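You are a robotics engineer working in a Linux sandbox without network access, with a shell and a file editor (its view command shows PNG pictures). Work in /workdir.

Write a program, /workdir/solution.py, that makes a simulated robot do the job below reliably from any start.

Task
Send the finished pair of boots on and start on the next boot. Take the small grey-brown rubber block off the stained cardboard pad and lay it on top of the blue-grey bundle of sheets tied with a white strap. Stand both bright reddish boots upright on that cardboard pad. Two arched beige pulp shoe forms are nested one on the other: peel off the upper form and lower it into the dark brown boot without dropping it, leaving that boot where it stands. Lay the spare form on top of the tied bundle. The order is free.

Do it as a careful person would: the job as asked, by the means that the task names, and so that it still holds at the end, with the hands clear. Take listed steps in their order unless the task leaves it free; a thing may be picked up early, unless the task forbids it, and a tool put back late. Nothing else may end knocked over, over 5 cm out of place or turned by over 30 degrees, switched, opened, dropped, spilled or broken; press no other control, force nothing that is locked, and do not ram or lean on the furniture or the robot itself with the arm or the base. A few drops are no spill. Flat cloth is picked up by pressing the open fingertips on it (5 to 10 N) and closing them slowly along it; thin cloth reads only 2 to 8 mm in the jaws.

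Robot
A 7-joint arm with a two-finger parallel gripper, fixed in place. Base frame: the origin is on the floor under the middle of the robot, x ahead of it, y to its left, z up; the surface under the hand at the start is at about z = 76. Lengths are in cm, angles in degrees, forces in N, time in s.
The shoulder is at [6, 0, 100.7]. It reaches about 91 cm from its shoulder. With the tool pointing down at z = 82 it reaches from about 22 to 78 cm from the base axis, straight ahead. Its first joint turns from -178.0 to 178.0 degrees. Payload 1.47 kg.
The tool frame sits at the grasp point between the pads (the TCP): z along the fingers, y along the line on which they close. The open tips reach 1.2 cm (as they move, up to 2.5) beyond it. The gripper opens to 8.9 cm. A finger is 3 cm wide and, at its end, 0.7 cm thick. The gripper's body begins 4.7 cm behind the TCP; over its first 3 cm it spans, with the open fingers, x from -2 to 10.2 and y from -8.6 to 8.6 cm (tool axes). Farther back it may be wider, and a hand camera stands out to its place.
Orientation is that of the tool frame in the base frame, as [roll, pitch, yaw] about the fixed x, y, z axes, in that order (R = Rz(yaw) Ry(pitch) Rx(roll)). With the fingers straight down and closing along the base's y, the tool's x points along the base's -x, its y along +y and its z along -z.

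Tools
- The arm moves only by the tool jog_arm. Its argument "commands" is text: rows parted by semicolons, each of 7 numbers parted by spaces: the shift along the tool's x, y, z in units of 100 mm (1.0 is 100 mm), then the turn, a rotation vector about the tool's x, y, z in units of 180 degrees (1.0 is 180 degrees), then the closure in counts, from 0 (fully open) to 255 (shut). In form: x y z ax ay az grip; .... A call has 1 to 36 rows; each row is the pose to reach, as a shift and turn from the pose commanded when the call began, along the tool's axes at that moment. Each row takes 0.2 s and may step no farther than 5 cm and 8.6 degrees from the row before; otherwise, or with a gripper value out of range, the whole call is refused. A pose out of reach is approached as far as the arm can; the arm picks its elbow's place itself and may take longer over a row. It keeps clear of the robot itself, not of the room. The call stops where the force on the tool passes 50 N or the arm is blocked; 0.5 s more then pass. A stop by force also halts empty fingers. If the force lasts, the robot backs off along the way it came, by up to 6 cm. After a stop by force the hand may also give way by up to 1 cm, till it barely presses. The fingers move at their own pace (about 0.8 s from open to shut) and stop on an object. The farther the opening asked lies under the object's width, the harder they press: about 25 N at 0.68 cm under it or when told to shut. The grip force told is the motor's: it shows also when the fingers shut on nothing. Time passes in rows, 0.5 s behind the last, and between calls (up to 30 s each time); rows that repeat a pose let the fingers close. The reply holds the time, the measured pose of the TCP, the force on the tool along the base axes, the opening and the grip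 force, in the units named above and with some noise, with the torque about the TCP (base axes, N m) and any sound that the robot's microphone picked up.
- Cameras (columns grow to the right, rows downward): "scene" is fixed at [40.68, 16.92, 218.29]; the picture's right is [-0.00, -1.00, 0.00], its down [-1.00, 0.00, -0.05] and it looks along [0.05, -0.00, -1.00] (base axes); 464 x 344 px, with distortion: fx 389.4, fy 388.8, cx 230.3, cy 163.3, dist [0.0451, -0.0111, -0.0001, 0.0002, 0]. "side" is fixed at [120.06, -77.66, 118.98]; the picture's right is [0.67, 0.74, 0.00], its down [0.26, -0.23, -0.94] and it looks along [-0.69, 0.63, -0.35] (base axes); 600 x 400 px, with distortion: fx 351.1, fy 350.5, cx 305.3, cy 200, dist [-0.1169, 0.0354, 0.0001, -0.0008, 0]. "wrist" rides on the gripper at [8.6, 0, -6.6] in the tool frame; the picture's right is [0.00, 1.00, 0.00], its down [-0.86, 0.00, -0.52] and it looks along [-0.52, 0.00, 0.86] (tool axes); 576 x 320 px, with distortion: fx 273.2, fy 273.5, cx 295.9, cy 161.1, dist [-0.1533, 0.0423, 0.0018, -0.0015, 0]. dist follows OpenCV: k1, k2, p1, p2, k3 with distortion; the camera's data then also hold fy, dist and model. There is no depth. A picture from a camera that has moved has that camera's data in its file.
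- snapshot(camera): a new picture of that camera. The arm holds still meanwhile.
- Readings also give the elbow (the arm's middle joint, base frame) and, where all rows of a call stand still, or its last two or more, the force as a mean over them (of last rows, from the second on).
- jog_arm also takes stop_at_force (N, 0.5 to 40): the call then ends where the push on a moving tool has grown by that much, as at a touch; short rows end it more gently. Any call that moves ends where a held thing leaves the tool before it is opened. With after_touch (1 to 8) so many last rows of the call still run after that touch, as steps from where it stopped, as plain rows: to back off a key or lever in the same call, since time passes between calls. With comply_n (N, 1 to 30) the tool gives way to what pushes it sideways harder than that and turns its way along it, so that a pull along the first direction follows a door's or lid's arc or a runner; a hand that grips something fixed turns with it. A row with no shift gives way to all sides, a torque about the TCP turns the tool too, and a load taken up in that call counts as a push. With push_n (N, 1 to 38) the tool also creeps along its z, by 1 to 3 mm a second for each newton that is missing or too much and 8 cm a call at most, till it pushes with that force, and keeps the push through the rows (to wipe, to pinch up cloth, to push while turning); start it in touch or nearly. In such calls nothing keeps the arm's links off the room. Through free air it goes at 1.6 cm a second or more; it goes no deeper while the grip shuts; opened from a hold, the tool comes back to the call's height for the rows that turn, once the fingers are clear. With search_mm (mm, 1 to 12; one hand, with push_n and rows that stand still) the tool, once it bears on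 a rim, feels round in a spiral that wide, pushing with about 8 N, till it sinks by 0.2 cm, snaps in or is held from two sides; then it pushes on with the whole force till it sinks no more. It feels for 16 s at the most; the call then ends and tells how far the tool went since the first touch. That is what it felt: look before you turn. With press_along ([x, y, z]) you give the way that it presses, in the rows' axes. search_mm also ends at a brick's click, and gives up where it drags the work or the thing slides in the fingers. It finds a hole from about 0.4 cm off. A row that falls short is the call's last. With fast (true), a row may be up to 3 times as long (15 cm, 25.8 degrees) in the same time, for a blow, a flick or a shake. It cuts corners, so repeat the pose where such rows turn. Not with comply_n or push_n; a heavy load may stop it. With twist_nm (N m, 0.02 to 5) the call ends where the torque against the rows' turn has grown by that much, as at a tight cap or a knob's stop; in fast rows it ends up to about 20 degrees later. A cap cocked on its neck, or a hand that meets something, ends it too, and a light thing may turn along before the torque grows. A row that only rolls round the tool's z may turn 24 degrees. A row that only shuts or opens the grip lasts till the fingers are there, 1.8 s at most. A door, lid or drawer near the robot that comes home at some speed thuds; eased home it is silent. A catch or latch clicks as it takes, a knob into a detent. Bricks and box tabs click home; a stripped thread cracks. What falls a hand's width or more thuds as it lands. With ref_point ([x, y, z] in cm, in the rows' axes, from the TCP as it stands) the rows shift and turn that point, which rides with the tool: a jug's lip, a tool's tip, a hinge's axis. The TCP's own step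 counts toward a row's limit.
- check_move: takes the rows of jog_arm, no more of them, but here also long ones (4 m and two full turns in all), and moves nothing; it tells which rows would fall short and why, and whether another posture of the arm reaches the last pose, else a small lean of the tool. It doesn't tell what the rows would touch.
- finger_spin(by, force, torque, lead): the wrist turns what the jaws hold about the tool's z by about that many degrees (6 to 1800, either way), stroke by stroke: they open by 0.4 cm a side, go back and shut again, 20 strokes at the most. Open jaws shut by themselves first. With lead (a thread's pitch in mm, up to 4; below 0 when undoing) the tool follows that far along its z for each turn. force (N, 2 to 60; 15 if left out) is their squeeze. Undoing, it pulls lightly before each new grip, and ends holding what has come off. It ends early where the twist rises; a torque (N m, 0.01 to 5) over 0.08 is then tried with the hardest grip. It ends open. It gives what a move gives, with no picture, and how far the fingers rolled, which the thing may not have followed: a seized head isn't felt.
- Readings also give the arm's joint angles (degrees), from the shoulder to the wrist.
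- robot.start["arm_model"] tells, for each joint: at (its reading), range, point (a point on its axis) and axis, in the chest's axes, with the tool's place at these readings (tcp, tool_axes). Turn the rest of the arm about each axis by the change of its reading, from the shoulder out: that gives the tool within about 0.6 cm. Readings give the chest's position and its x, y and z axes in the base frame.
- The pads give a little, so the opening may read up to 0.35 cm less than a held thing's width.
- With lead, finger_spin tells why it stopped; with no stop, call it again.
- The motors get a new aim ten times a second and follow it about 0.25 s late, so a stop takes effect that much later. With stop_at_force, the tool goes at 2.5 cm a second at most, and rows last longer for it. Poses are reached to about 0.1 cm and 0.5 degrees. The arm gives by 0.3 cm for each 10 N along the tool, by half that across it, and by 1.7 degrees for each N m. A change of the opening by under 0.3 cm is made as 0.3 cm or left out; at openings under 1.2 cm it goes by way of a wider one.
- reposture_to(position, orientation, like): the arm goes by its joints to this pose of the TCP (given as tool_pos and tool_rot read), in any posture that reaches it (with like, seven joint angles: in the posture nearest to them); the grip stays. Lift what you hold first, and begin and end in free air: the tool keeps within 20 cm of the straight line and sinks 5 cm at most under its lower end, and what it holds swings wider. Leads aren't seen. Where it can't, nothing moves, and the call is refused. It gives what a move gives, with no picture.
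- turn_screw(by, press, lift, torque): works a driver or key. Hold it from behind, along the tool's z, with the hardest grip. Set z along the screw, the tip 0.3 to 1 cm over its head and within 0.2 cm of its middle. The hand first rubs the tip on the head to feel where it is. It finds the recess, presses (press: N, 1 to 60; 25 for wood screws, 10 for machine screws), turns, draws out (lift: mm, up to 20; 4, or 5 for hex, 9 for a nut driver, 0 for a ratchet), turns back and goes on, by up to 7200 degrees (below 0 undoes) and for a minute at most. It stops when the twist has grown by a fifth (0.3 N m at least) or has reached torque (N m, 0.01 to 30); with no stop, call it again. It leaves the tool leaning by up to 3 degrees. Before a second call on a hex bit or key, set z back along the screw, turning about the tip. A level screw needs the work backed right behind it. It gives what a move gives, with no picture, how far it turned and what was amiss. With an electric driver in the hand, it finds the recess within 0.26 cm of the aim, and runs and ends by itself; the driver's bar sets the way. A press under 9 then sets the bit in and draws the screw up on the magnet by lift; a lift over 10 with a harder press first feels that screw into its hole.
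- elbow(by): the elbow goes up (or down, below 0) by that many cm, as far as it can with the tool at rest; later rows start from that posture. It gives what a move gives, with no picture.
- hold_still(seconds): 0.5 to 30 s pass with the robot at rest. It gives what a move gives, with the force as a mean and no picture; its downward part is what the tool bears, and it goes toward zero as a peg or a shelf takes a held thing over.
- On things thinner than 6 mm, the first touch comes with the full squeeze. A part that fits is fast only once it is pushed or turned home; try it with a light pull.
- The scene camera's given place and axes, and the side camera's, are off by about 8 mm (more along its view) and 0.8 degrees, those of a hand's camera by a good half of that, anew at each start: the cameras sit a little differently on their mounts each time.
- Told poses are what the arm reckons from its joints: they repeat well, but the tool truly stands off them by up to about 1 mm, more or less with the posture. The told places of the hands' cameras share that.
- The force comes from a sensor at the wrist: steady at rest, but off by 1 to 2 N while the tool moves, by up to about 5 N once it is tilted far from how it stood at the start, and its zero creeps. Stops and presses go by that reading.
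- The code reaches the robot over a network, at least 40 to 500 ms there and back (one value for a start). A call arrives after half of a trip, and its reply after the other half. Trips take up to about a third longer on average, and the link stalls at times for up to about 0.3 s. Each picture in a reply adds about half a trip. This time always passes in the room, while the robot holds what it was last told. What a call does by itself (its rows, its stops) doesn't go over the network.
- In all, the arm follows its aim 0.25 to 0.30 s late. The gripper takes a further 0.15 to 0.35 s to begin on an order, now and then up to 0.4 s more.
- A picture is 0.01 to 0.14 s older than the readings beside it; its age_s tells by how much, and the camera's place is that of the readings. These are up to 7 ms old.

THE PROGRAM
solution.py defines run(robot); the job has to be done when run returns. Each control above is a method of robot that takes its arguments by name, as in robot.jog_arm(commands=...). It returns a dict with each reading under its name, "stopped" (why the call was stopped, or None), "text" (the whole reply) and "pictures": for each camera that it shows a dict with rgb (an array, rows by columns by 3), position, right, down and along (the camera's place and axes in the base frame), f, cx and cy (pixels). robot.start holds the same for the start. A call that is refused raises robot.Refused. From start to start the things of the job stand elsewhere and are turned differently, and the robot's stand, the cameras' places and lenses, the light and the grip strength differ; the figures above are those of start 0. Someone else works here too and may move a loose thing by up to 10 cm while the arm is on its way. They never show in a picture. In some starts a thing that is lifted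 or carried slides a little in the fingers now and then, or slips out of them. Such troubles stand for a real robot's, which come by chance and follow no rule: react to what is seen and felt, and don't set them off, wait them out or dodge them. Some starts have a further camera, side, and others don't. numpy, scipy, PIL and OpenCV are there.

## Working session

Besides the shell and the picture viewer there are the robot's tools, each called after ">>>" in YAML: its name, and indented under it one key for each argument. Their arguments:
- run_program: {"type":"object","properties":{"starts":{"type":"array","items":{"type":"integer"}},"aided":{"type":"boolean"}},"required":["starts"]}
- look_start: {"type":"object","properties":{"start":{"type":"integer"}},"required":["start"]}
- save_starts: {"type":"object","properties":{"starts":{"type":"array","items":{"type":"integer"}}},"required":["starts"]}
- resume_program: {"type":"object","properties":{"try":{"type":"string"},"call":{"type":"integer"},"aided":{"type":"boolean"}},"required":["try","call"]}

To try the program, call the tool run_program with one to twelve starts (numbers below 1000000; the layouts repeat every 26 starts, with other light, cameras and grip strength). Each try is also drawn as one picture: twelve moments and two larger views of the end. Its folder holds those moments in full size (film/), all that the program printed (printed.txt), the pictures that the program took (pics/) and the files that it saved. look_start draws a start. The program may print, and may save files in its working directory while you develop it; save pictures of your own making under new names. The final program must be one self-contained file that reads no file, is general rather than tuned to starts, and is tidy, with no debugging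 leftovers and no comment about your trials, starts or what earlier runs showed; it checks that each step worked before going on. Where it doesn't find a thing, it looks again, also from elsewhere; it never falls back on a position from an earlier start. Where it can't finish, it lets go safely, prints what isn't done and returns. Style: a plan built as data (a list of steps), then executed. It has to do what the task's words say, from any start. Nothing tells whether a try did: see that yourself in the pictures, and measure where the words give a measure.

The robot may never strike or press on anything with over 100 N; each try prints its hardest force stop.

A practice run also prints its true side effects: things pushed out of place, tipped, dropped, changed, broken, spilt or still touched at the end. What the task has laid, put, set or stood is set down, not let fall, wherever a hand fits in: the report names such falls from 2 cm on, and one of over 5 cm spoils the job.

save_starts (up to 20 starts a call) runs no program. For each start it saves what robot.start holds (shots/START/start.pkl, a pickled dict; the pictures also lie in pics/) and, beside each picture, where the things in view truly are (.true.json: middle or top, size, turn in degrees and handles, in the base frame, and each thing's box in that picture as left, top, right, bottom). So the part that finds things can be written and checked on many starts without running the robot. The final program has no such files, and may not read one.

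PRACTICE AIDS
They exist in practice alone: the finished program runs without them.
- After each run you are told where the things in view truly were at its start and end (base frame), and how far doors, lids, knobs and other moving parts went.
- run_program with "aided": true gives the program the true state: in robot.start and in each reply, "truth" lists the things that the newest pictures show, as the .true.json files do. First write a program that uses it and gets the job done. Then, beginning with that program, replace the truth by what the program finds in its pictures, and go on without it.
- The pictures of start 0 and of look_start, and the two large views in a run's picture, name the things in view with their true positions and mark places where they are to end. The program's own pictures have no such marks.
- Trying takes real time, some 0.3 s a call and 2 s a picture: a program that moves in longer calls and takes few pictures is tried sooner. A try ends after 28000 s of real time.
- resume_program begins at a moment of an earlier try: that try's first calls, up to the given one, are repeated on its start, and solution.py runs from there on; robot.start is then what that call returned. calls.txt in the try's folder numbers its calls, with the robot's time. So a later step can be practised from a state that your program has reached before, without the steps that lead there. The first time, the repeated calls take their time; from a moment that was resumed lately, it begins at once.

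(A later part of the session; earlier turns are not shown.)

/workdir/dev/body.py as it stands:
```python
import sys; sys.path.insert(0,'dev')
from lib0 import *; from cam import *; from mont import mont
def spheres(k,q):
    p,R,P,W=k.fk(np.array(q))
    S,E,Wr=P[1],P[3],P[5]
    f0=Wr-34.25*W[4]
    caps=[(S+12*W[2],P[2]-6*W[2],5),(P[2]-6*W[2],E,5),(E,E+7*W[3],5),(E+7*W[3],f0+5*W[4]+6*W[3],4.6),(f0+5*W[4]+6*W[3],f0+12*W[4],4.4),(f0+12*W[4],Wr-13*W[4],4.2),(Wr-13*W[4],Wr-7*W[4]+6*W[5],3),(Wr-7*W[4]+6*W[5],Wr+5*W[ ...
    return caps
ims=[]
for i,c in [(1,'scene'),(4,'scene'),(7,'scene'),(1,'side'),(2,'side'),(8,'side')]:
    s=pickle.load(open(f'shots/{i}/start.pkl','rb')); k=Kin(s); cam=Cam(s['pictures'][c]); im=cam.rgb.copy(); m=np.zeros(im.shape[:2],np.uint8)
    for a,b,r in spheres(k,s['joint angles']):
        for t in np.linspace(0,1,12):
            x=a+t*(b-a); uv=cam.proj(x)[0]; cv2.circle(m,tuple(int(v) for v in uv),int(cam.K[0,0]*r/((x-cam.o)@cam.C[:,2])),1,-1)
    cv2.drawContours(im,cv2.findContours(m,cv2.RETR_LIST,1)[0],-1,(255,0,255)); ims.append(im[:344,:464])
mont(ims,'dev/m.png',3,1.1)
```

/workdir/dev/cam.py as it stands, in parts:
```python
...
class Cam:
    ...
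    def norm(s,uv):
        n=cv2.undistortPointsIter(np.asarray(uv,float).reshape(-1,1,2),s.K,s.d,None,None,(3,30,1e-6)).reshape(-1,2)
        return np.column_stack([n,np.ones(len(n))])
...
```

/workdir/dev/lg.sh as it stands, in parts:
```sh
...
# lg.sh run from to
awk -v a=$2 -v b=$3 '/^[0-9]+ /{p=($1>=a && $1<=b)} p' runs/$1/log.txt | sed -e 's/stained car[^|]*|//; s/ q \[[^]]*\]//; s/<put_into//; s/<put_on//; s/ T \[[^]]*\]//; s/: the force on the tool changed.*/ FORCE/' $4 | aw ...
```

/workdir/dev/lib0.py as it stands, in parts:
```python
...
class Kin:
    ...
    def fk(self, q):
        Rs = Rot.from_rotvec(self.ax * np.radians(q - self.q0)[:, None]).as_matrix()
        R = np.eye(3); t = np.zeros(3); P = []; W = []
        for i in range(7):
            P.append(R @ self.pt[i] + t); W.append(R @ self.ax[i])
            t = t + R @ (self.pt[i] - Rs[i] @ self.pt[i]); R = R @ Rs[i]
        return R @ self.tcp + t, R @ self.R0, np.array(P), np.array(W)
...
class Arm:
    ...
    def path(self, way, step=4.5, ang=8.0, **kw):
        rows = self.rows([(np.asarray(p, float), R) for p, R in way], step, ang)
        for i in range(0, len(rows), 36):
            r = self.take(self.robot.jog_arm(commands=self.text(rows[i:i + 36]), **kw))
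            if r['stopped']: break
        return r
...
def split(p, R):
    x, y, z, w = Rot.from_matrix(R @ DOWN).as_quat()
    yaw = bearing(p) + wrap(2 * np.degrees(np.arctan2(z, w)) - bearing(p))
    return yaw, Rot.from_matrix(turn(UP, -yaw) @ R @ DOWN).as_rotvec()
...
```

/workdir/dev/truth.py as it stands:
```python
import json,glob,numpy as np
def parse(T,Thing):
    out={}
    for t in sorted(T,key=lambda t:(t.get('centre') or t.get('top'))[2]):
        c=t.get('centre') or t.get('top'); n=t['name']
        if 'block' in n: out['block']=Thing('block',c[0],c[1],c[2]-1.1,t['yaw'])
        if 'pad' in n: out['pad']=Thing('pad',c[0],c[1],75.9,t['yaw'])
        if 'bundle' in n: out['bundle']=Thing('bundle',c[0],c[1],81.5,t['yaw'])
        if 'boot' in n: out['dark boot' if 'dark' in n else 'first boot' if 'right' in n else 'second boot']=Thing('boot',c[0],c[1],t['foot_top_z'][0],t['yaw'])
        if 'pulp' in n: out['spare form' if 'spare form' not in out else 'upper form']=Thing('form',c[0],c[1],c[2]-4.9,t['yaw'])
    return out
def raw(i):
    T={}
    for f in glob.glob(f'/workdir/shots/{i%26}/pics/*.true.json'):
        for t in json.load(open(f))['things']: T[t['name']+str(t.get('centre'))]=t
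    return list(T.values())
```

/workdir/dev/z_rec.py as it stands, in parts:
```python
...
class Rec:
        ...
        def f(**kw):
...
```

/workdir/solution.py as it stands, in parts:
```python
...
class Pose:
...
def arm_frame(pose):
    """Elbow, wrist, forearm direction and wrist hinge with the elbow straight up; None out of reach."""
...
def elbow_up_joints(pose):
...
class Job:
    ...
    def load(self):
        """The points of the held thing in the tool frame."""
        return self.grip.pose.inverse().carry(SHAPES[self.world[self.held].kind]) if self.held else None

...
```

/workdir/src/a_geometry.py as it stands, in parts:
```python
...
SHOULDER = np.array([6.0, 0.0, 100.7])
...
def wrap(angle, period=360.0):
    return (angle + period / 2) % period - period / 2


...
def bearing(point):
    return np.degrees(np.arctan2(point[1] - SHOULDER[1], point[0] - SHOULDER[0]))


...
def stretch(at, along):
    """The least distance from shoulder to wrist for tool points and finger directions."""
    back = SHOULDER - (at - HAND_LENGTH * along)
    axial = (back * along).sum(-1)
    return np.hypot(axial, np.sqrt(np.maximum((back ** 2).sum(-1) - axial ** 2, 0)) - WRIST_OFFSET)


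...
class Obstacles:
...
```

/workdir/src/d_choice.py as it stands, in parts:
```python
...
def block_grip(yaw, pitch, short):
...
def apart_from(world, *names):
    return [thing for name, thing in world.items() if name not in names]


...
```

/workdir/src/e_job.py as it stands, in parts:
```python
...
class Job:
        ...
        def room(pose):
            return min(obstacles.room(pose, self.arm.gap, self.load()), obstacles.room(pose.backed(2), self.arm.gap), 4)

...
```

```bash
cd /workdir; awk '/^[0-9]+ /{p=($1>=17 && $1<=28)||($1>=49 && $1<=58)} p' runs/046_start1046/log.txt | sed -e 's/ F .*gap/ gap/; s/stained car[^|]*|//; s/pulp[^|]*|\?//g; s/crepe[^|]*|//' | awk '/^      /{ if($0==l) next; l=$0} {print}' | cut -c1-190; grep -n 'class Kin' -A32 dev/lib0.py; ls runs/046_start1046/film
```

```text
17 square_up<cruise<travel<pick<put_on t 39.6 [49.43, -27.36, 105.14] gap 8.89 0.0 q [-27, -17, -6, 139, 54, 19, -68] 
        reddish rig [49.3, 12.0, 85.8] y22 t0 |  reddish lef [44.1, 20.2, 85.9] y29 t0 |  dark right  [26.4, 35.5, 85.8] y-132 t0 | 
18 cruise<travel<pick<put_on t 43.5 [70.86, 4.93, 93.15] gap 8.89 0.1 q [1, 19, 5, 111, 108, 15, -120] 
19 cruise<travel<pick<put_on t 46.8 [75.96, 37.93, 86.61] gap 8.89 0.0 q [21, 52, 13, 74, 94, 11, -113] 
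20 square_up<cruise<travel<pick<put_on t 48.4 [75.99, 37.8, 86.62] gap 8.89 0.1 q [5, 58, 40, 76, 68, -3, -105] 
21 cruise<travel<pick<put_on t 49.7 [71.83, 42.74, 82.93] gap 8.89 0.0 q [-1, 72, 63, 76, 63, -17, -122] 
22 square_up<cruise<travel<pick<put_on t 53.0 [71.8, 42.68, 82.91] gap 8.89 0.1 q [0, 66, 46, 88, 5, -15, -54] 
23 picture<refresh<pick<put_on shot 5
#seen block [ 77.55  49.94  75.9  -38.41]
24 fingers<pick<put_on t 54.3 [71.81, 42.67, 82.92] gap 8.89 0.1 q [0, 66, 46, 88, 5, -15, -54] 
25 line<pick<put_on t 55.6 [73.48, 44.83, 82.25] gap 8.89 0.1 q [15, 62, 28, 74, 13, 2, -46] 
26 line<pick<put_on t 59.8 [76.72, 47.78, 81.01] gap 8.89 0.0 q [23, 73, 22, 52, 11, 9, -42] stopped in row 12: the arm was blocked (forearm on something outside); the commanded pose is now 
        reddish rig [49.4, 12.1, 85.8] y22 t0 |  reddish lef [44.1, 20.2, 85.9] y29 t0 |  dark right  [26.4, 35.5, 85.8] y-132 t0 | 
27 fingers<recover t 60.8 [76.71, 47.81, 81.03] gap 8.89 0.1 q [23, 73, 22, 52, 11, 10, -42] 
28 line<recover t 65.1 [76.68, 47.76, 90.0] gap 8.89 0.1 q [23, 63, 19, 57, 11, 15, -37] 
49 cruise<travel<pick<put_on t 110.2 [70.3, 6.68, 91.97] gap 8.89 0.1 q [-2, 20, 8, 112, 106, 17, -122] 
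50 cruise<travel<pick<put_on t 113.5 [73.06, 40.3, 84.8] gap 8.89 0.0 q [19, 52, 18, 77, 98, 12, -122] 
51 square_up<cruise<travel<pick<put_on t 116.0 [73.13, 40.16, 84.72] gap 8.89 0.1 q [-4, 64, 51, 87, 23, -10, -74] 
52 cruise<travel<pick<put_on t 116.9 [72.73, 42.18, 82.96] gap 8.89 0.0 q [-3, 69, 52, 84, 20, -9, -75] 
53 square_up<cruise<travel<pick<put_on t 117.9 [72.53, 42.35, 82.83] gap 8.89 0.1 q [-2, 68, 52, 84, 21, -10, -75] 
54 picture<refresh<pick<put_on shot 11
#seen block [ 77.79  49.86  75.9  142.61]
55 fingers<pick<put_on t 119.3 [72.54, 42.35, 82.84] gap 8.89 0.1 q [-2, 68, 52, 84, 21, -10, -75] 
56 line<pick<put_on t 120.6 [73.59, 44.4, 81.92] gap 8.89 0.0 q [10, 65, 38, 75, 26, -4, -67] 
57 line<pick<put_on t 123.7 [76.21, 47.51, 78.87] gap 8.89 0.0 q [21, 76, 28, 54, 24, 5, -60] stopped in row 12: the arm was blocked (forearm on something outside); the commanded pose is now
        reddish rig [48.9, 12.4, 86.0] y16 t1 |  reddish lef [44.1, 20.4, 85.9] y28 t0 |  dark right  [26.4, 35.5, 85.8] y-132 t0 | 
58 fingers<recover t 124.7 [76.32, 47.42, 78.9] gap 8.89 0.1 q [21, 76, 28, 54, 24, 5, -60] 
        reddish rig [49.0, 12.2, 85.9] y15 t1 |  reddish lef [44.1, 20.4, 85.9] y28 t0 |  dark right  [26.4, 35.5, 85.8] y-132 t0 | 
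29:class Kin:
30-    def __init__(self, start):
31-        m = start['arm_model']
32-        A = np.array(start['chest axes']).T; o = np.array(start['chest position'])
33-        self.q0 = np.array(m['at']); self.lim = np.array(m['range']); self.lim[3,0]=22
34-        self.pt = np.array(m['point']) @ A.T + o
35-        self.ax = np.array([unit(a) for a in m['axis']]) @ A.T
36-        self.tcp = A @ np.array(m['tcp']) + o
37-        self.R0 = Rot.from_matrix(A @ np.array(m['tool_axes']).T).as_matrix()
38-    def fk(self, q):
39-        Rs = Rot.from_rotvec(self.ax * np.radians(q - self.q0)[:, None]).as_matrix()
40-        R = np.eye(3); t = np.zeros(3); P = []; W = []
41-        for i in range(7):
42-            P.append(R @ self.pt[i] + t); W.append(R @ self.ax[i])
43-            t = t + R @ (self.pt[i] - Rs[i] @ self.pt[i]); R = R @ Rs[i]
44-        return R @ self.tcp + t, R @ self.R0, np.array(P), np.array(W)
45-    def ik(self, p, R, q, it=60, margin=4):
46-        q = np.array(q, float)
47-        for _ in range(it):
48-            pp, RR, P, W = self.fk(q)
49-            e = np.r_[p - pp, 30 * Rot.from_matrix(R @ RR.T).as_rotvec()]
50-            if np.linalg.norm(e) < 0.05: break
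51-            J = np.vstack([np.cross(W, pp - P).T, 30 * W.T])
52-            d = np.degrees(J.T @ np.linalg.solve(J @ J.T + 4 * np.eye(6), e))
53-            q = np.clip(q + d * min(1, 15 / np.abs(d).max()), self.lim[:, 0] + margin, self.lim[:, 1] - margin)
54-        return q, np.linalg.norm(e)
55-
56-class Arm:
57-    def __init__(self, robot):
58-        self.robot = robot; self.grip = 0; self.take(robot.start); self.shots = []
59-        self.kin = Kin(robot.start) if 'arm_model' in robot.start else None
60-    def take(self, r):
61-        self.last = r
00_0s.png
01_32s.png
02_56s.png
03_79s.png
04_107s.png
05_138s.png
06_165s.png
07_209s.png
08_260s.png
09_323s.png
10_398s.png
11_490s.png
```

View /workdir/runs/046_start1046/film.png

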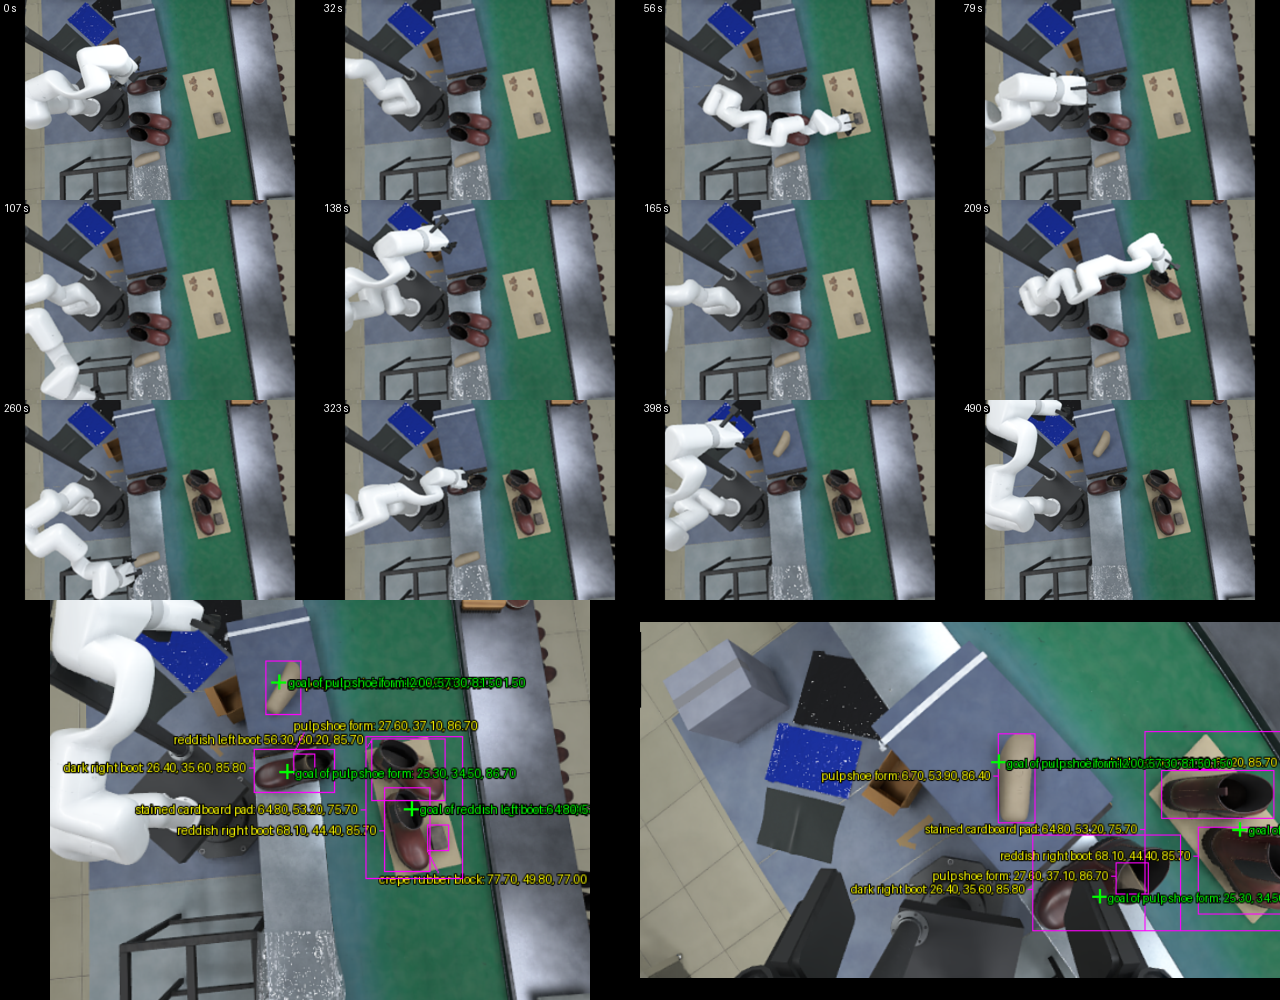

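```bash
cd /workdir; cat > dev/q.py <<'E'
import sys,re,glob,pickle; sys.path[:0]=['dev','.']
from lib0 import Kin
from solution import *
K=Kin(pickle.load(open('shots/0/start.pkl','rb')))
def rows(run):
    for l in open(f'{run}/log.txt'):
        m=re.match(r'(\d+) (\S+) t .* q (\[[^]]*\])',l)
        if m: yield int(m.group(1)),m.group(2),np.array(eval(m.group(3)),float)
if __name__=='__main__':
  for run in sorted(sum([glob.glob(a) for a in sys.argv[1:]],[])):
    prev=None
    for n,tag,q in rows(run):
        if tag.startswith('square_up'):
            p,R,_,_=K.fk(q); pose=Pose(p,R)
            if arm_frame(pose) and abs(q[2])>14:
                like=np.array(elbow_up_joints(pose)); p2,R2,_,_=K.fk(like)
                print(run[5:],n,prev.astype(int),'->',q.astype(int),'like',like.round().astype(int),'err %.1f %.0f'%(np.linalg.norm(p2-p),np.degrees(Rotation.from_matrix(R2@R.T).magnitude())))
        prev=q
E
python dev/q.py 'runs/04[3-6]*' | tr -s ' ' | head -70; cat runs/04[3-6]*/log.txt | grep -c square_up
```

```text
043_start20 38 [ 14 0 45 120 3 30 -6] -> [ 14 0 44 120 3 29 -6] like [ 58 0 0 120 3 29 -6] err 0.1 0
043_start22 76 [-34 0 -24 126 35 48 -90] -> [-34 0 -24 126 36 48 -91] like [-59 0 0 126 34 48 -88] err 1.1 3
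043_start22 121 [-12 1 -23 121 7 53 -50] -> [-12 1 -23 121 7 52 -50] like [-35 1 0 121 6 52 -49] err 0.2 0
044_start21 132 [-58 0 -16 122 -9 60 104] -> [-59 -1 -16 122 -9 60 103] like [-75 -1 0 122 -8 60 102] err 0.2 1
044_start23 123 [-100 4 -15 114 33 60 -95] -> [-100 4 -15 114 33 60 -95] like [-115 4 0 114 31 59 -92] err 0.7 2
044_start24 78 [ -72 1 -32 128 51 48 -102] -> [ -72 1 -32 128 51 48 -102] like [-104 1 0 129 47 47 -97] err 1.5 4
044_start25 128 [ -5 -2 -29 120 -3 66 -21] -> [ -4 -1 -29 120 -3 66 -21] like [-33 -1 0 120 -2 66 -22] err 0.0 0
045_start1040 91 [ -24 1 -48 124 35 56 -102] -> [ -51 1 -22 124 34 56 -101] like [-73 1 0 124 32 56 -99] err 0.8 2
045_start1040 136 [ 2 -1 -22 117 -5 69 -41] -> [ 2 -1 -22 117 -5 69 -41] like [-20 -1 0 117 -5 69 -42] err 0.1 0
045_start1042 17 [ 15 1 -22 114 11 36 -18] -> [ 15 2 -22 114 10 36 -18] like [ -7 2 0 114 8 36 -16] err 0.4 1
045_start1043 117 [ 0 0 -23 120 -1 60 -33] -> [ 0 1 -23 120 -1 60 -34] like [-23 1 0 120 -1 60 -34] err 0.0 0
045_start1045 32 [ 23 1 31 152 14 -8 -11] -> [ 24 1 30 152 14 -8 -11] like [ 51 1 0 152 1 -8 0] err 0.1 0
045_start1046 20 [ 24 51 17 76 90 0 -106] -> [ 10 54 30 89 7 -11 -36] like [ 32 49 0 89 35 -4 -44] err 6.5 15
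045_start1046 22 [ 11 58 31 87 6 -12 -37] -> [ 11 58 31 87 5 -12 -37] like [ 34 53 0 87 34 -5 -45] err 7.0 17
045_start1046 109 [ 33 -2 -49 128 34 48 -92] -> [ 11 -1 -27 128 35 50 -93] like [-17 -1 0 128 33 50 -91] err 1.0 3
045_start1047 121 [-51 1 -18 112 8 73 48] -> [-51 1 -18 112 8 73 48] like [-69 1 0 112 8 73 49] err 0.1 0
045_start1050 35 [ 23 50 16 83 68 -23 -66] -> [ 38 47 -17 97 7 -16 10] like [ 23 45 0 97 -16 -14 24] err 4.3 11
045_start1050 162 [ 32 -2 16 102 -8 57 20] -> [ 32 -3 16 102 -7 57 20] like [ 49 -3 0 102 -8 57 20] err 0.2 1
045_start1051 80 [ -26 1 -47 124 35 56 -103] -> [ -49 1 -24 124 35 56 -102] like [-73 1 0 124 33 56 -99] err 0.8 2
045_start1051 128 [-10 0 -22 117 -1 69 -8] -> [-10 0 -22 118 -1 68 -8] like [-32 0 0 118 -1 68 -8] err 0.0 0
046_start1046 20 [ 21 52 13 74 94 11 -113] -> [ 5 58 40 76 68 -3 -105] like [ 28 51 0 84 54 7 -65] err 8.8 20
046_start1046 22 [ -1 72 63 76 63 -17 -122] -> [ 0 66 46 88 5 -15 -54] like [ 31 54 0 88 39 -5 -54] err 10.8 26
046_start1046 51 [ 19 52 18 77 98 12 -122] -> [ -4 64 51 87 23 -10 -74] like [ 29 50 0 88 55 7 -69] err 10.4 24
046_start1046 53 [ -3 69 52 84 20 -9 -75] -> [ -2 68 52 84 21 -10 -75] like [ 31 54 0 85 55 7 -68] err 11.0 25
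046_start1046 193 [ 54 -1 33 122 1 59 2] -> [ 54 -1 33 123 1 58 2] like [ 87 -1 0 123 0 58 3] err 0.0 0
480
```

```bash
cd /workdir; cat > dev/q2.py <<'E'
import sys; sys.path[:0]=['dev','.']
from q import *
import truth
def true_balls(q):
    p,R,P,W=K.fk(np.array(q,float)); E,Wr,f=P[3],P[5],W[4]
    c=[(SHOULDER+E)/2,(SHOULDER+3*E)/4,E,E+7*W[3],Wr-29*f+6*W[3],Wr-24*f,Wr-19*f,Wr-14*f,Wr-7*f+5*W[5],Wr+5*W[5],Wr]
    return np.array(c)
def troom(q,O):
    d=O.tree.query(true_balls(q))[0]-5; return d.min(),d.argmin()
if __name__=='__main__':
    W=truth.parse(truth.raw(6),Thing); O=Obstacles(apart_from(W,'block'))
    for q in ([23,73,22,52,11,9,-42],[21,76,28,54,24,5,-60],[22,78,26,49,2,10,-38],[15,62,28,74,13,2,-46],[-1,72,63,76,63,-17,-122]):
        p,R,_,_=K.fk(np.array(q,float)); print(q,troom(q,O),O.room(Pose(p,R),8.88))
    for run in sorted(glob.glob('runs/0[34]*')):
        try: rs=list(rows(run))
        except FileNotFoundError: continue
        i=int(run.split('start')[1].split('_')[0])%26; W=truth.parse(truth.raw(i),Thing); O=Obstacles(apart_from(W,'block'))
        out=[]
        for n,tag,q in rs:
            if 'let_go' in tag: break
            p,R,_,_=K.fk(q); out.append((round(troom(q,O)[0],1),int(troom(q,O)[1]),round(O.room(Pose(p,R),8.88),1),n,q.astype(int).tolist(),round(np.degrees(np.arcsin(-R[2,2])))))
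        if out and min(out)[0]<6: print(run[5:],i,*min(out))
E
python dev/q2.py
```

```text
[23, 73, 22, 52, 11, 9, -42] (np.float64(3.9311860657706603), np.int64(2)) 5.006423967945164
[21, 76, 28, 54, 24, 5, -60] (np.float64(2.625104508553009), np.int64(6)) 3.4547187325493383
[22, 78, 26, 49, 2, 10, -38] (np.float64(1.5087234760166837), np.int64(2)) 3.079043956969855
[15, 62, 28, 74, 13, 2, -46] (np.float64(5.676236576472581), np.int64(7)) 7.782191319277377
[-1, 72, 63, 76, 63, -17, -122] (np.float64(6.354815086596533), np.int64(7)) 3.3447278288219184
037_start17 17 3.2 2 3.1 7 [-43, -37, -1, 104, -1, 76, 0] 53
038_start1 1 1.3 2 10.6 8 [-45, -41, 19, 102, 28, 83, -21] 54
038_start2 2 1.0 2 10.7 7 [-46, -42, 19, 102, 29, 83, -22] 53
038_start3 3 1.0 2 10.7 8 [-46, -42, 19, 102, 28, 83, -22] 53
038_start4 4 0.9 2 10.2 8 [-45, -42, 18, 103, 29, 83, -22] 53
038_start5 5 1.6 2 3.0 13 [-42, -42, -19, 102, -29, 83, 22] 53
038_start6 6 2.0 4 3.5 28 [86, 19, 21, 141, 58, -41, -28] 40
041_start114 10 -0.1 3 10.5 12 [-22, -38, 10, 104, 14, 78, -11] 54
041_start141 11 1.6 2 3.0 12 [-42, -42, -19, 102, -29, 83, 22] 53
041_start29 3 1.0 8 10.2 13 [41, -42, 20, 102, 29, 83, -23] 53
041_start33 7 1.0 2 10.7 8 [-46, -42, 19, 102, 29, 83, -22] 53
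041_start60 8 -0.1 3 10.8 11 [-23, -38, 11, 104, 14, 77, -10] 53
041_start87 9 1.0 2 10.5 6 [-46, -42, 19, 103, 29, 83, -22] 53
042_start260019 19 1.0 2 10.7 8 [-46, -42, 19, 102, 29, 84, -22] 53
042_start26015 15 1.0 2 10.5 8 [-46, -42, 19, 103, 29, 83, -22] 53
042_start2612 12 2.3 3 2.8 27 [92, 37, 9, 84, -6, 55, -2] 86
042_start52016 16 1.6 2 3.0 12 [-42, -42, -19, 102, -29, 83, 23] 53
042_start5213 13 1.5 3 2.3 28 [-8, 78, -5, 42, 58, 19, -63] 40
042_start78018 18 1.6 2 2.8 12 [-42, -42, -19, 103, -29, 83, 22] 53
042_start7814 14 0.5 3 2.9 2 [-31, -45, -22, 102, -36, 87, 28] 53
043_start20 20 2.7 4 3.5 30 [84, 4, 12, 143, 24, 3, -28] 60
043_start21 21 0.9 2 10.9 7 [-45, -42, 19, 102, 29, 83, -22] 53
043_start22 22 1.6 2 3.0 12 [-42, -42, -19, 102, -29, 83, 22] 53
043_start23 23 1.0 2 10.7 8 [-46, -42, 19, 102, 29, 83, -22] 53
044_start21 21 1.0 2 10.7 7 [-46, -42, 19, 102, 29, 83, -22] 53
044_start23 23 1.0 2 10.5 8 [-46, -42, 19, 103, 29, 83, -22] 53
044_start24 24 0.9 2 10.2 7 [-45, -42, 18, 103, 29, 83, -22] 53
044_start25 25 1.0 2 10.7 8 [-46, -42, 19, 102, 29, 83, -22] 53
045_start1040 0 1.0 2 10.7 8 [-46, -42, 19, 102, 29, 83, -22] 53
045_start1041 1 1.0 2 10.7 8 [-46, -42, 19, 102, 29, 83, -22] 53
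045_start1042 2 1.0 2 10.7 7 [-46, -42, 19, 102, 29, 83, -22] 53
045_start1043 3 1.0 8 10.0 2 [40, -43, 20, 102, 31, 84, -24] 52
045_start1044 4 0.5 3 2.8 2 [-30, -45, -22, 102, -37, 88, 28] 53
045_start1045 5 0.9 2 10.9 8 [-45, -42, 19, 102, 28, 83, -22] 53
045_start1046 6 -3.7 3 1.1 33 [115, 31, 2, 124, 56, -33, -28] 40
045_start1047 7 0.9 2 10.9 8 [-45, -42, 19, 102, 28, 83, -22] 53
045_start1048 8 3.2 2 3.1 11 [-43, -37, -1, 104, -1, 76, 1] 53
045_start1049 9 1.0 2 10.7 8 [-46, -42, 19, 102, 29, 83, -22] 53
045_start1050 10 -0.1 3 10.5 11 [-22, -38, 10, 104, 13, 78, -10] 54
045_start1051 11 1.0 2 10.5 8 [-46, -42, 19, 103, 29, 83, -23] 53
046_start1046 6 2.4 7 3.1 22 [0, 66, 46, 88, 5, -15, -54] 30
```

```bash
cd /workdir; cat > dev/q3.py <<'E'
import sys; sys.path[:0]=['dev','.']
from q2 import *
np.set_printoptions(precision=1,suppress=True)
p,R,P,W=K.fk(np.array([0,76,0,54,0,5,0.])); print(W,P)
Wd=truth.parse(truth.raw(6),Thing); O=Obstacles(apart_from(Wd,'block'))
q=[21,76,28,54,24,5,-60]; B=true_balls(q); d,i=O.tree.query(B); print(np.c_[B,d,O.tree.data[i]])
E
python dev/q3.py; python dev/body.py
```

```text
[[ 0.   0.   1. ]
 [ 0.   1.   0. ]
 [ 1.  -0.   0.2]
 [ 0.   1.   0. ]
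 [ 0.8 -0.  -0.6]
 [ 0.   1.   0. ]
 [ 0.7 -0.  -0.7]] [[  6.   -0.  100.7]
 [  6.   -0.  100.7]
 [ 34.4  -0.  107.8]
 [ 35.7  -0.  102.7]
 [ 66.9  -0.   86.6]
 [ 66.9  -0.   86.6]
 [ 79.1  -0.   85.1]]
[[ 19.3   6.4 102.   16.2  32.4  13.7  95.7]
 [ 26.    9.7 102.7  10.2  32.4  13.7  95.7]
 [ 32.7  12.9 103.3   7.7  32.4  13.7  95.7]
 [ 29.7  18.4 106.5  12.1  32.4  13.7  95.7]
 [ 38.6  20.7 108.6  15.4  42.   21.2  93.5]
 [ 44.   19.1 103.1   9.4  43.6  19.9  93.7]
 [ 46.7  22.2 100.3   7.6  43.6  19.9  93.7]
 [ 49.5  25.3  97.6   8.8  43.6  19.9  93.7]
 [ 53.   33.2  97.2  16.1  52.2  26.1  82.8]
 [ 56.9  37.5  93.4  16.1  51.9  26.8  82.5]
 [ 57.3  34.   89.9  11.7  51.9  26.8  82.5]]
```

View /workdir/dev/m.png

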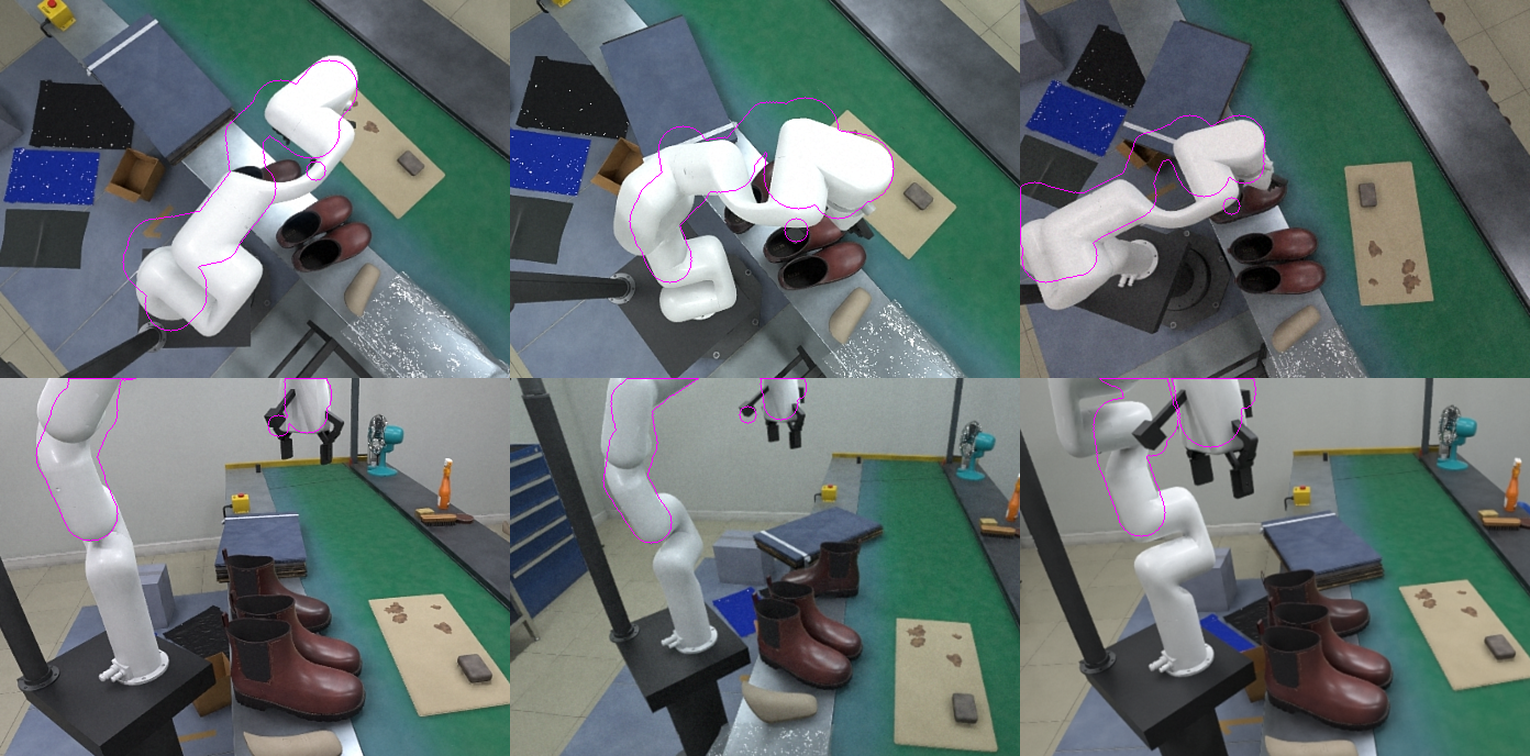

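```bash
cd /workdir; sed -i 's/+7\*W\[3\]/-7*W[3]/; s/+6\*W\[3\]/-6*W[3]/; s/+5\*W\[5\]/-5*W[5]/g; s/min(out)\[0\]<6/min(out)[0]<2.9/' dev/q2.py; python dev/q2.py | sed 's/np.float64//; s/np.int64//'
```

```text
[23, 73, 22, 52, 11, 9, -42] ((1.5795034891073634), (3)) 5.006423967945164
[21, 76, 28, 54, 24, 5, -60] ((-0.4009092469112403), (3)) 3.4547187325493383
[22, 78, 26, 49, 2, 10, -38] ((-1.2157288244150126), (3)) 3.079043956969855
[15, 62, 28, 74, 13, 2, -46] ((4.641581731105553), (9)) 7.782191319277377
[-1, 72, 63, 76, 63, -17, -122] ((3.41267619185826), (3)) 3.3447278288219184
037_start17 17 2.4 3 2.9 9 [-86, -37, -1, 104, -1, 76, 1] 53
038_start1 1 1.3 2 10.6 8 [-45, -41, 19, 102, 28, 83, -21] 54
038_start2 2 1.0 2 10.7 7 [-46, -42, 19, 102, 29, 83, -22] 53
038_start3 3 1.0 2 10.7 8 [-46, -42, 19, 102, 28, 83, -22] 53
038_start4 4 0.9 2 10.2 8 [-45, -42, 18, 103, 29, 83, -22] 53
038_start5 5 1.6 2 3.0 13 [-42, -42, -19, 102, -29, 83, 22] 53
038_start6 6 0.9 3 2.7 12 [-63, -38, -11, 104, -16, 78, 12] 54
041_start114 10 1.8 1 2.6 29 [-66, 78, -10, 40, 79, 43, -94] 34
041_start141 11 1.6 2 3.0 12 [-42, -42, -19, 102, -29, 83, 22] 53
041_start29 3 1.3 2 10.6 8 [-45, -41, 19, 102, 28, 83, -22] 54
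041_start33 7 1.0 2 10.7 8 [-46, -42, 19, 102, 29, 83, -22] 53
041_start60 8 2.1 3 3.0 8 [-71, -39, 12, 104, 17, 78, -14] 53
041_start87 9 1.0 2 10.5 6 [-46, -42, 19, 103, 29, 83, -22] 53
042_start260019 19 1.0 2 10.7 8 [-46, -42, 19, 102, 29, 84, -22] 53
042_start26015 15 1.0 2 10.5 8 [-46, -42, 19, 103, 29, 83, -22] 53
042_start2612 12 0.8 3 3.2 12 [-63, -38, -12, 104, -15, 78, 12] 54
042_start52016 16 1.6 2 3.0 12 [-42, -42, -19, 102, -29, 83, 23] 53
042_start5213 13 -0.1 9 0.6 38 [33, 23, 18, 146, -12, -37, -5] 40
042_start78018 18 1.6 2 2.8 12 [-42, -42, -19, 103, -29, 83, 22] 53
042_start7814 14 0.9 2 10.5 7 [-45, -42, 18, 102, 28, 83, -22] 52
043_start20 20 0.4 3 3.2 12 [-63, -39, -12, 104, -16, 78, 12] 53
043_start21 21 0.9 2 10.9 7 [-45, -42, 19, 102, 29, 83, -22] 53
043_start22 22 1.6 2 3.0 12 [-42, -42, -19, 102, -29, 83, 22] 53
043_start23 23 1.0 2 10.7 8 [-46, -42, 19, 102, 29, 83, -22] 53
044_start21 21 1.0 2 10.7 7 [-46, -42, 19, 102, 29, 83, -22] 53
044_start23 23 1.0 2 10.5 8 [-46, -42, 19, 103, 29, 83, -22] 53
044_start24 24 0.9 2 10.2 7 [-45, -42, 18, 103, 29, 83, -22] 53
044_start25 25 1.0 2 10.7 8 [-46, -42, 19, 102, 29, 83, -22] 53
045_start1040 0 1.0 2 10.7 8 [-46, -42, 19, 102, 29, 83, -22] 53
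045_start1041 1 1.0 2 10.7 8 [-46, -42, 19, 102, 29, 83, -22] 53
045_start1042 2 1.0 2 10.7 7 [-46, -42, 19, 102, 29, 83, -22] 53
045_start1043 3 1.6 2 3.0 12 [-42, -42, -19, 102, -29, 84, 22] 53
045_start1044 4 1.0 2 10.7 7 [-46, -42, 19, 102, 29, 83, -22] 53
045_start1045 5 0.9 2 10.9 8 [-45, -42, 19, 102, 28, 83, -22] 53
045_start1046 6 -1.2 3 3.1 26 [22, 78, 26, 49, 2, 10, -38] 40
045_start1047 7 0.9 2 10.9 8 [-45, -42, 19, 102, 28, 83, -22] 53
045_start1048 8 0.9 3 2.8 13 [-63, -38, -11, 103, -16, 78, 12] 53
045_start1049 9 1.0 2 10.7 8 [-46, -42, 19, 102, 29, 83, -22] 53
045_start1050 10 1.3 9 5.2 32 [-17, 47, 8, 76, 69, 9, -82] 34
045_start1051 11 1.0 2 10.5 8 [-46, -42, 19, 103, 29, 83, -23] 53
046_start1046 6 -0.4 3 3.5 57 [21, 76, 28, 54, 24, 5, -60] 36
```

```bash
cd /workdir; cat > dev/q4.py <<'E'
import sys; sys.path[:0]=['dev','.']
from q2 import *
def ik3(pose,q,j3):
    q=np.array(q,float); q[2]=j3; idx=[0,1,3,4,5,6]
    for _ in range(80):
        pp,RR,P,W=K.fk(q); e=np.r_[pose.at-pp,30*Rotation.from_matrix(pose.axes@RR.T).as_rotvec()]
        if np.linalg.norm(e)<.05: return q
        J=np.vstack([np.cross(W,pp-P).T,30*W.T])[:,idx]; d=np.degrees(J.T@np.linalg.solve(J@J.T+.5*np.eye(6),e)); q[idx]+=d*min(1,10/np.abs(d).max()); q[3]=max(q[3],25)
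if __name__=='__main__':
  for i in map(int,sys.argv[1:]):
    W=truth.parse(truth.raw(i),Thing); O=Obstacles(apart_from(W,'block')); print('layout',i)
    for yaw,pitch,short in product((0,90,180,270),range(55,20,-5),(0,.8)):
        pose=W['block'].pose@block_grip(yaw,pitch,short).pose
        st=stretch(pose.at,pose.axes[:,2])
        if st>64.9: continue
        s='y%d s%.0f p%d %.1f st%.1f room %.1f :'%(yaw,wrap(W['block'].yaw+yaw-bearing(pose.at)),pitch,short,st,O.room(pose,8.88))
        sg=np.sign(wrap(W['block'].yaw+yaw-bearing(pose.at)))
        for j3 in(-30,-20,-10,0,10,20,30):
            q=ik3(pose,[bearing(pose.at),60,0,70,45*sg,20,-45*sg],j3)
            s+='     -     ' if q is None else ' %4.1f(%4.0f)'%(troom(q,O)[0],q[4])
        print(s)
E
python dev/q4.py 6 13 10 5 11
```

```text
layout 6
y270 s18 p50 0.8 st64.7 room -inf :     -          -      -1.0(  36) -0.6(  25) -0.9(  12) -1.7(  -2) -1.8( -16)
y270 s18 p45 0.0 st64.5 room -inf : -0.3(  68) -0.2(  57) -0.1(  46) -0.2(  33) -0.6(  19) -1.7(   4) -2.4( -12)
y270 s18 p45 0.8 st63.8 room 2.3 :  2.6(  73)  2.5(  63)  2.3(  51)  2.1(  38)  1.2(  23) -0.5(   6) -2.4( -13)
y270 s18 p40 0.0 st63.8 room -inf :  2.1(  83)  1.9(  72)  1.7(  61)  1.4(  49)  0.7(  35) -0.9(  17) -2.8(  -4)
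y270 s18 p40 0.8 st63.0 room 3.3 :  3.9(  87)  3.7(  77)  3.4(  66)  2.9(  54)  2.1(  40)  0.3(  21) -1.8(  -4)
y270 s18 p35 0.0 st63.2 room -inf :  3.1(  97)  2.8(  88)  2.1(  78)  1.6(  67)  1.2(  54) -0.2(  38) -2.2(  15)
y270 s18 p35 0.8 st62.5 room 3.5 :  4.5( 101)  4.2(  92)  3.6(  83)  3.0(  72)  2.4(  60)  0.8(  45) -1.2(  21)
y270 s18 p30 0.0 st62.9 room 2.3 :  3.6( 111)  3.0( 103)  2.3(  94)  1.6(  85)  1.1(  75) -0.0(  63) -1.5(  47)
y270 s18 p30 0.8 st62.2 room 2.3 :  4.5( 114)  4.5( 107)  3.7(  99)  3.0(  91)  2.4(  81)  0.8(  70) -0.8(  56)
y270 s18 p25 0.0 st62.7 room 1.0 :  3.9( 124)  3.3( 118)  2.5( 110)  1.8( 103)  1.1(  94) -0.2(  85) -1.4(  74)
y270 s18 p25 0.8 st62.0 room 1.0 :  4.3( 127)  4.6( 121)  4.0( 114)  3.3( 108)  2.2( 100)  0.5(  92) -1.1(  82)
layout 13
y270 s17 p45 0.0 st64.9 room -inf :     -          -          -          -      -1.5(  15) -2.0(   1) -3.4( -13)
y270 s17 p45 0.8 st64.1 room -inf :  1.3(  70)  1.3(  59)  1.4(  47)  1.4(  34)  1.4(  19)  1.3(   2)  0.6( -15)
y270 s17 p40 0.0 st64.1 room -inf :  0.8(  79)  0.8(  68)  0.8(  57)  0.9(  45)  0.9(  30)  0.7(  12) -0.1(  -9)
y270 s17 p40 0.8 st63.4 room 2.4 :  2.3(  84)  2.3(  74)  2.2(  63)  2.1(  50)  2.1(  35)  2.0(  16)  1.8(  -9)
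y270 s17 p35 0.0 st63.6 room -inf :  1.6(  94)  1.5(  85)  1.4(  74)  1.3(  63)  1.2(  49)  1.0(  32)  0.4(   7)
y270 s17 p35 0.8 st62.8 room 2.7 :  2.6(  99)  2.7(  90)  2.5(  80)  2.4(  69)  2.3(  56)  2.2(  40)  2.0(  12)
y270 s17 p30 0.0 st63.3 room 1.8 :  1.9( 109)  1.7( 100)  1.6(  92)  1.3(  82)  1.2(  71)  0.7(  58) -0.2(  41)
y270 s17 p30 0.8 st62.5 room 2.3 :  2.7( 113)  2.8( 105)  2.6(  97)  2.4(  89)  2.2(  79)  2.0(  67)  1.3(  51)
y270 s17 p25 0.0 st63.1 room 1.0 :  2.0( 123)  1.8( 116)  1.5( 109)  1.3( 101)  1.0(  92)  0.2(  82) -0.9(  71)
y270 s17 p25 0.8 st62.4 room 1.0 :  2.8( 127)  2.9( 120)  2.6( 114)  2.3( 107)  2.0(  99)  1.7(  90)  0.7(  80)
layout 10
y270 s40 p45 0.0 st64.8 room -inf :     -          -          -          -          -       0.8(  22)  1.1(  10)
y270 s40 p45 0.8 st64.3 room -inf :  0.8(  79)  1.1(  69)  1.6(  59)  2.0(  48)  2.5(  37)  2.9(  25)  3.2(  12)
y270 s40 p40 0.0 st64.2 room -inf :  0.6(  87)  1.0(  78)  1.4(  67)  1.8(  57)  2.2(  46)  2.7(  34)  3.1(  21)
y270 s40 p40 0.8 st63.6 room 3.2 :  1.4(  89)  1.9(  80)  2.4(  70)  2.9(  59)  3.4(  48)  3.9(  36)  4.4(  23)
y270 s40 p35 0.0 st63.6 room 2.8 :  1.1(  97)  1.5(  87)  2.0(  78)  2.4(  68)  2.9(  57)  3.4(  46)  3.9(  33)
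y270 s40 p35 0.8 st63.1 room 3.5 :  1.8(  98)  2.3(  89)  2.9(  79)  3.4(  70)  3.9(  59)  4.4(  48)  4.9(  35)
y270 s40 p30 0.0 st63.2 room 2.3 :  1.2( 105)  1.8(  96)  2.3(  87)  2.8(  78)  3.3(  68)  3.7(  57)  4.2(  45)
y270 s40 p30 0.8 st62.7 room 2.3 :  1.9( 106)  2.5(  97)  3.1(  89)  3.6(  79)  4.1(  70)  4.6(  59)  5.1(  47)
y270 s40 p25 0.0 st63.0 room 1.0 :  1.2( 113)  1.8( 104)  2.4(  96)  2.9(  87)  3.4(  77)  3.9(  67)  4.3(  55)
y270 s40 p25 0.8 st62.5 room 1.0 :  1.9( 114)  2.5( 105)  3.1(  97)  3.7(  88)  4.2(  79)  4.7(  69)  5.2(  58)
layout 5
y270 s11 p55 0.0 st64.0 room 3.7 :  3.0(  52)  3.6(  40)  4.1(  28)  3.7(  14)  3.0(  -0)  1.3( -15) -0.1( -29)
y270 s11 p55 0.8 st63.3 room 4.3 :  4.7(  55)  5.5(  43)  5.4(  30)  4.9(  16)  4.2(   0)  2.4( -15)  0.5( -30)
y270 s11 p50 0.0 st62.9 room 4.2 :  4.6(  63)  5.3(  51)  5.5(  38)  5.0(  23)  4.3(   5)  2.3( -14)  0.1( -31)
y270 s11 p50 0.8 st62.1 room 4.2 :  6.0(  66)  6.6(  54)  6.4(  41)  5.9(  25)  5.1(   6)  3.3( -15)  1.0( -33)
y270 s11 p45 0.0 st61.9 room 4.0 :  5.4(  76)  5.9(  65)  6.2(  53)  5.7(  37)  4.9(  16)  2.7( -12)  0.3( -35)
y270 s11 p45 0.8 st61.1 room 4.0 :  6.4(  79)  6.4(  69)  6.1(  56)  5.5(  41)  5.1(  19)  3.7( -12)  1.1( -38)
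y270 s11 p40 0.0 st61.2 room 3.7 :  5.6(  91)  6.1(  81)  5.9(  71)  5.3(  58)  4.3(  39)  3.0(  -1) -0.1( -42)
y270 s12 p40 0.8 st60.4 room 3.7 :  6.3(  94)  6.3(  85)  6.1(  75)  5.5(  63)  4.4(  46)  2.8(   4)  0.7( -47)
y270 s11 p35 0.0 st60.7 room 3.5 :  5.7( 106)  6.1(  99)  6.3(  91)  5.9(  82)  5.3(  71)  4.1(  54)     -     
y270 s12 p35 0.8 st60.0 room 3.4 :  6.6( 110)  6.9( 103)  7.1(  96)  6.5(  88)  5.9(  78)  4.9(  64)     -     
y270 s11 p30 0.0 st60.5 room 1.2 :  5.9( 123)  6.2( 118)  6.3( 112)  5.7( 107)  5.0( 100)  3.8(  93)  2.3(  83)
y270 s12 p30 0.8 st59.8 room 0.6 :  6.8( 125)  7.0( 121)  7.0( 117)  6.3( 112)  5.5( 107)  4.3( 102)  2.5(  95)
y270 s11 p25 0.0 st60.5 room -0.8 :  6.2( 137)  6.4( 134)  6.3( 131)  5.5( 128)  4.7( 125)  3.1( 122)  1.3( 119)
y270 s12 p25 0.8 st59.8 room -1.6 :  7.0( 139)  7.3( 136)  7.0( 134)  6.2( 132)  5.3( 130)  3.6( 129)  1.4( 129)
layout 11
y270 s25 p55 0.0 st63.8 room 4.0 :  4.4(  62)  4.3(  51)  4.1(  40)  3.9(  27)  3.5(  14)  1.9(   0)  0.1( -14)
y270 s25 p55 0.8 st63.1 room 4.3 :  5.6(  64)  5.5(  53)  5.3(  42)  5.0(  29)  4.7(  16)  2.9(   1)  1.0( -14)
y270 s25 p50 0.0 st62.6 room 4.2 :  5.9(  73)  5.7(  62)  5.4(  51)  5.2(  39)  4.8(  25)  3.1(   9)  0.9(  -9)
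y270 s25 p50 0.8 st61.9 room 4.2 :  6.8(  75)  6.6(  64)  6.3(  53)  6.0(  41)  5.6(  27)  4.0(  10)  1.9(  -8)
y270 s25 p45 0.0 st61.7 room 4.0 :  6.7(  84)  6.4(  75)  6.1(  64)  5.8(  53)  5.4(  39)  3.9(  22)  1.6(   1)
y270 s25 p45 0.8 st61.0 room 4.0 :  7.4(  86)  7.2(  77)  6.9(  67)  6.5(  55)  6.1(  42)  4.7(  25)  2.5(   3)
y270 s25 p40 0.0 st60.9 room 3.7 :  7.1(  96)  6.8(  87)  6.5(  78)  6.1(  68)  5.7(  56)  4.3(  41)  2.2(  20)
y270 s25 p40 0.8 st60.2 room 3.7 :  7.3(  97)  7.3(  89)  7.1(  80)  6.8(  71)  6.3(  60)  5.1(  45)  3.1(  24)
y270 s25 p35 0.0 st60.4 room 3.5 :  6.4( 107)  6.7( 100)  6.6(  92)  6.2(  84)  5.8(  74)  4.4(  62)  2.5(  47)
y270 s25 p35 0.8 st59.7 room 3.5 :  6.4( 108)  6.6( 101)  6.7(  94)  6.7(  86)  6.4(  77)  5.2(  66)  3.3(  51)
y270 s25 p30 0.0 st60.0 room 2.3 :  5.8( 118)  6.1( 111)  6.4( 105)  6.2(  97)  5.7(  90)  4.3(  81)  2.4(  70)
y270 s25 p30 0.8 st59.3 room 2.3 :  5.5( 119)  5.9( 113)  6.2( 106)  6.4( 100)  6.3(  93)  5.0(  84)  3.1(  74)
y270 s25 p25 0.0 st59.7 room 1.0 :  4.9( 127)  5.4( 121)  5.8( 115)  6.1( 109)  5.6( 103)  4.0(  96)  2.1(  88)
y270 s25 p25 0.8 st59.1 room 1.0 :  4.6( 128)  5.1( 122)  5.6( 117)  6.0( 111)  6.2( 105)  4.7(  99)  2.8(  91)
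```

```bash
cd /workdir; for r in 045_start1040 045_start1046; do grep -E '^([1-9]|1[0-9]) [cs]' runs/$r/log.txt | sed -e 's/ F .* q/ q/; s/<.* t / /' | cut -c1-150; done
```

```text
1 cruise 3.3 [21.5, -33.34, 130.28] q [-116, -31, 37, 88, 3, 96, 37] 
2 square_up 5.5 [21.51, -33.4, 130.25] q [-48, -20, -1, 86, -24, 101, 59] 
3 cruise 7.3 [7.22, -35.92, 132.66] q [-44, -42, -18, 102, -28, 83, 22] 
4 square_up 9.6 [7.28, -36.02, 132.71] q [-86, -37, -1, 104, -1, 76, 1] 
6 cruise 13.0 [31.95, -25.01, 132.58] q [-67, -38, 10, 104, 14, 77, -10] 
8 cruise 16.0 [41.82, 0.08, 132.8] q [-46, -42, 19, 102, 29, 83, -22] 
9 square_up 17.7 [42.02, -0.04, 132.69] q [0, -37, 0, 104, 0, 76, 0] 
11 cruise 20.7 [31.79, 25.02, 132.58] q [20, -38, 11, 104, 14, 78, -12] 
13 cruise 23.4 [7.24, 35.94, 132.81] q [41, -42, 19, 102, 30, 83, -23] 
14 square_up 25.1 [7.28, 35.99, 132.68] q [85, -37, 1, 104, 2, 76, -1] 
16 cruise 30.2 [4.97, 38.36, 132.69] q [86, -32, 3, 100, 3, 77, -2] 
18 cruise 32.6 [23.86, 40.16, 132.74] q [75, -20, -6, 88, -4, 79, 3] 
1 cruise 3.1 [12.73, 35.27, 130.0] q [50, -26, 9, 92, 25, 98, -49] 
2 cruise 5.7 [7.29, 35.93, 132.75] q [92, -37, -2, 104, -2, 76, 2] 
4 cruise 8.6 [31.83, 25.05, 132.79] q [71, -39, -12, 103, -17, 78, 13] 
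5 square_up 10.1 [31.91, 25.0, 132.65] q [43, -37, 1, 104, 1, 76, 0] 
7 cruise 13.1 [42.02, 0.01, 132.75] q [23, -38, -10, 103, -14, 78, 11] 
9 cruise 16.2 [31.89, -24.91, 132.64] q [1, -42, -19, 103, -29, 82, 22] 
10 square_up 18.0 [31.92, -25.06, 132.64] q [-42, -37, -1, 104, -1, 76, 0] 
12 cruise 22.5 [7.21, -35.86, 132.72] q [-63, -38, -11, 103, -16, 79, 12] 
14 cruise 30.8 [17.75, -44.55, 118.57] q [-35, -38, -36, 125, -8, 46, -20] 
15 square_up 32.6 [17.76, -44.49, 118.48] q [-80, -28, -3, 124, 27, 51, -45] 
16 cruise 35.7 [49.07, -27.33, 105.63] q [-49, -19, 15, 138, 53, 23, -63] 
17 square_up 37.1 [49.04, -27.22, 105.58] q [-27, -19, -6, 139, 42, 19, -56] 
18 cruise 40.2 [69.45, 7.72, 93.16] q [4, 18, 6, 113, 100, 8, -110] 
19 cruise 44.1 [72.16, 41.46, 85.64] q [24, 51, 17, 76, 90, 0, -106] 
```

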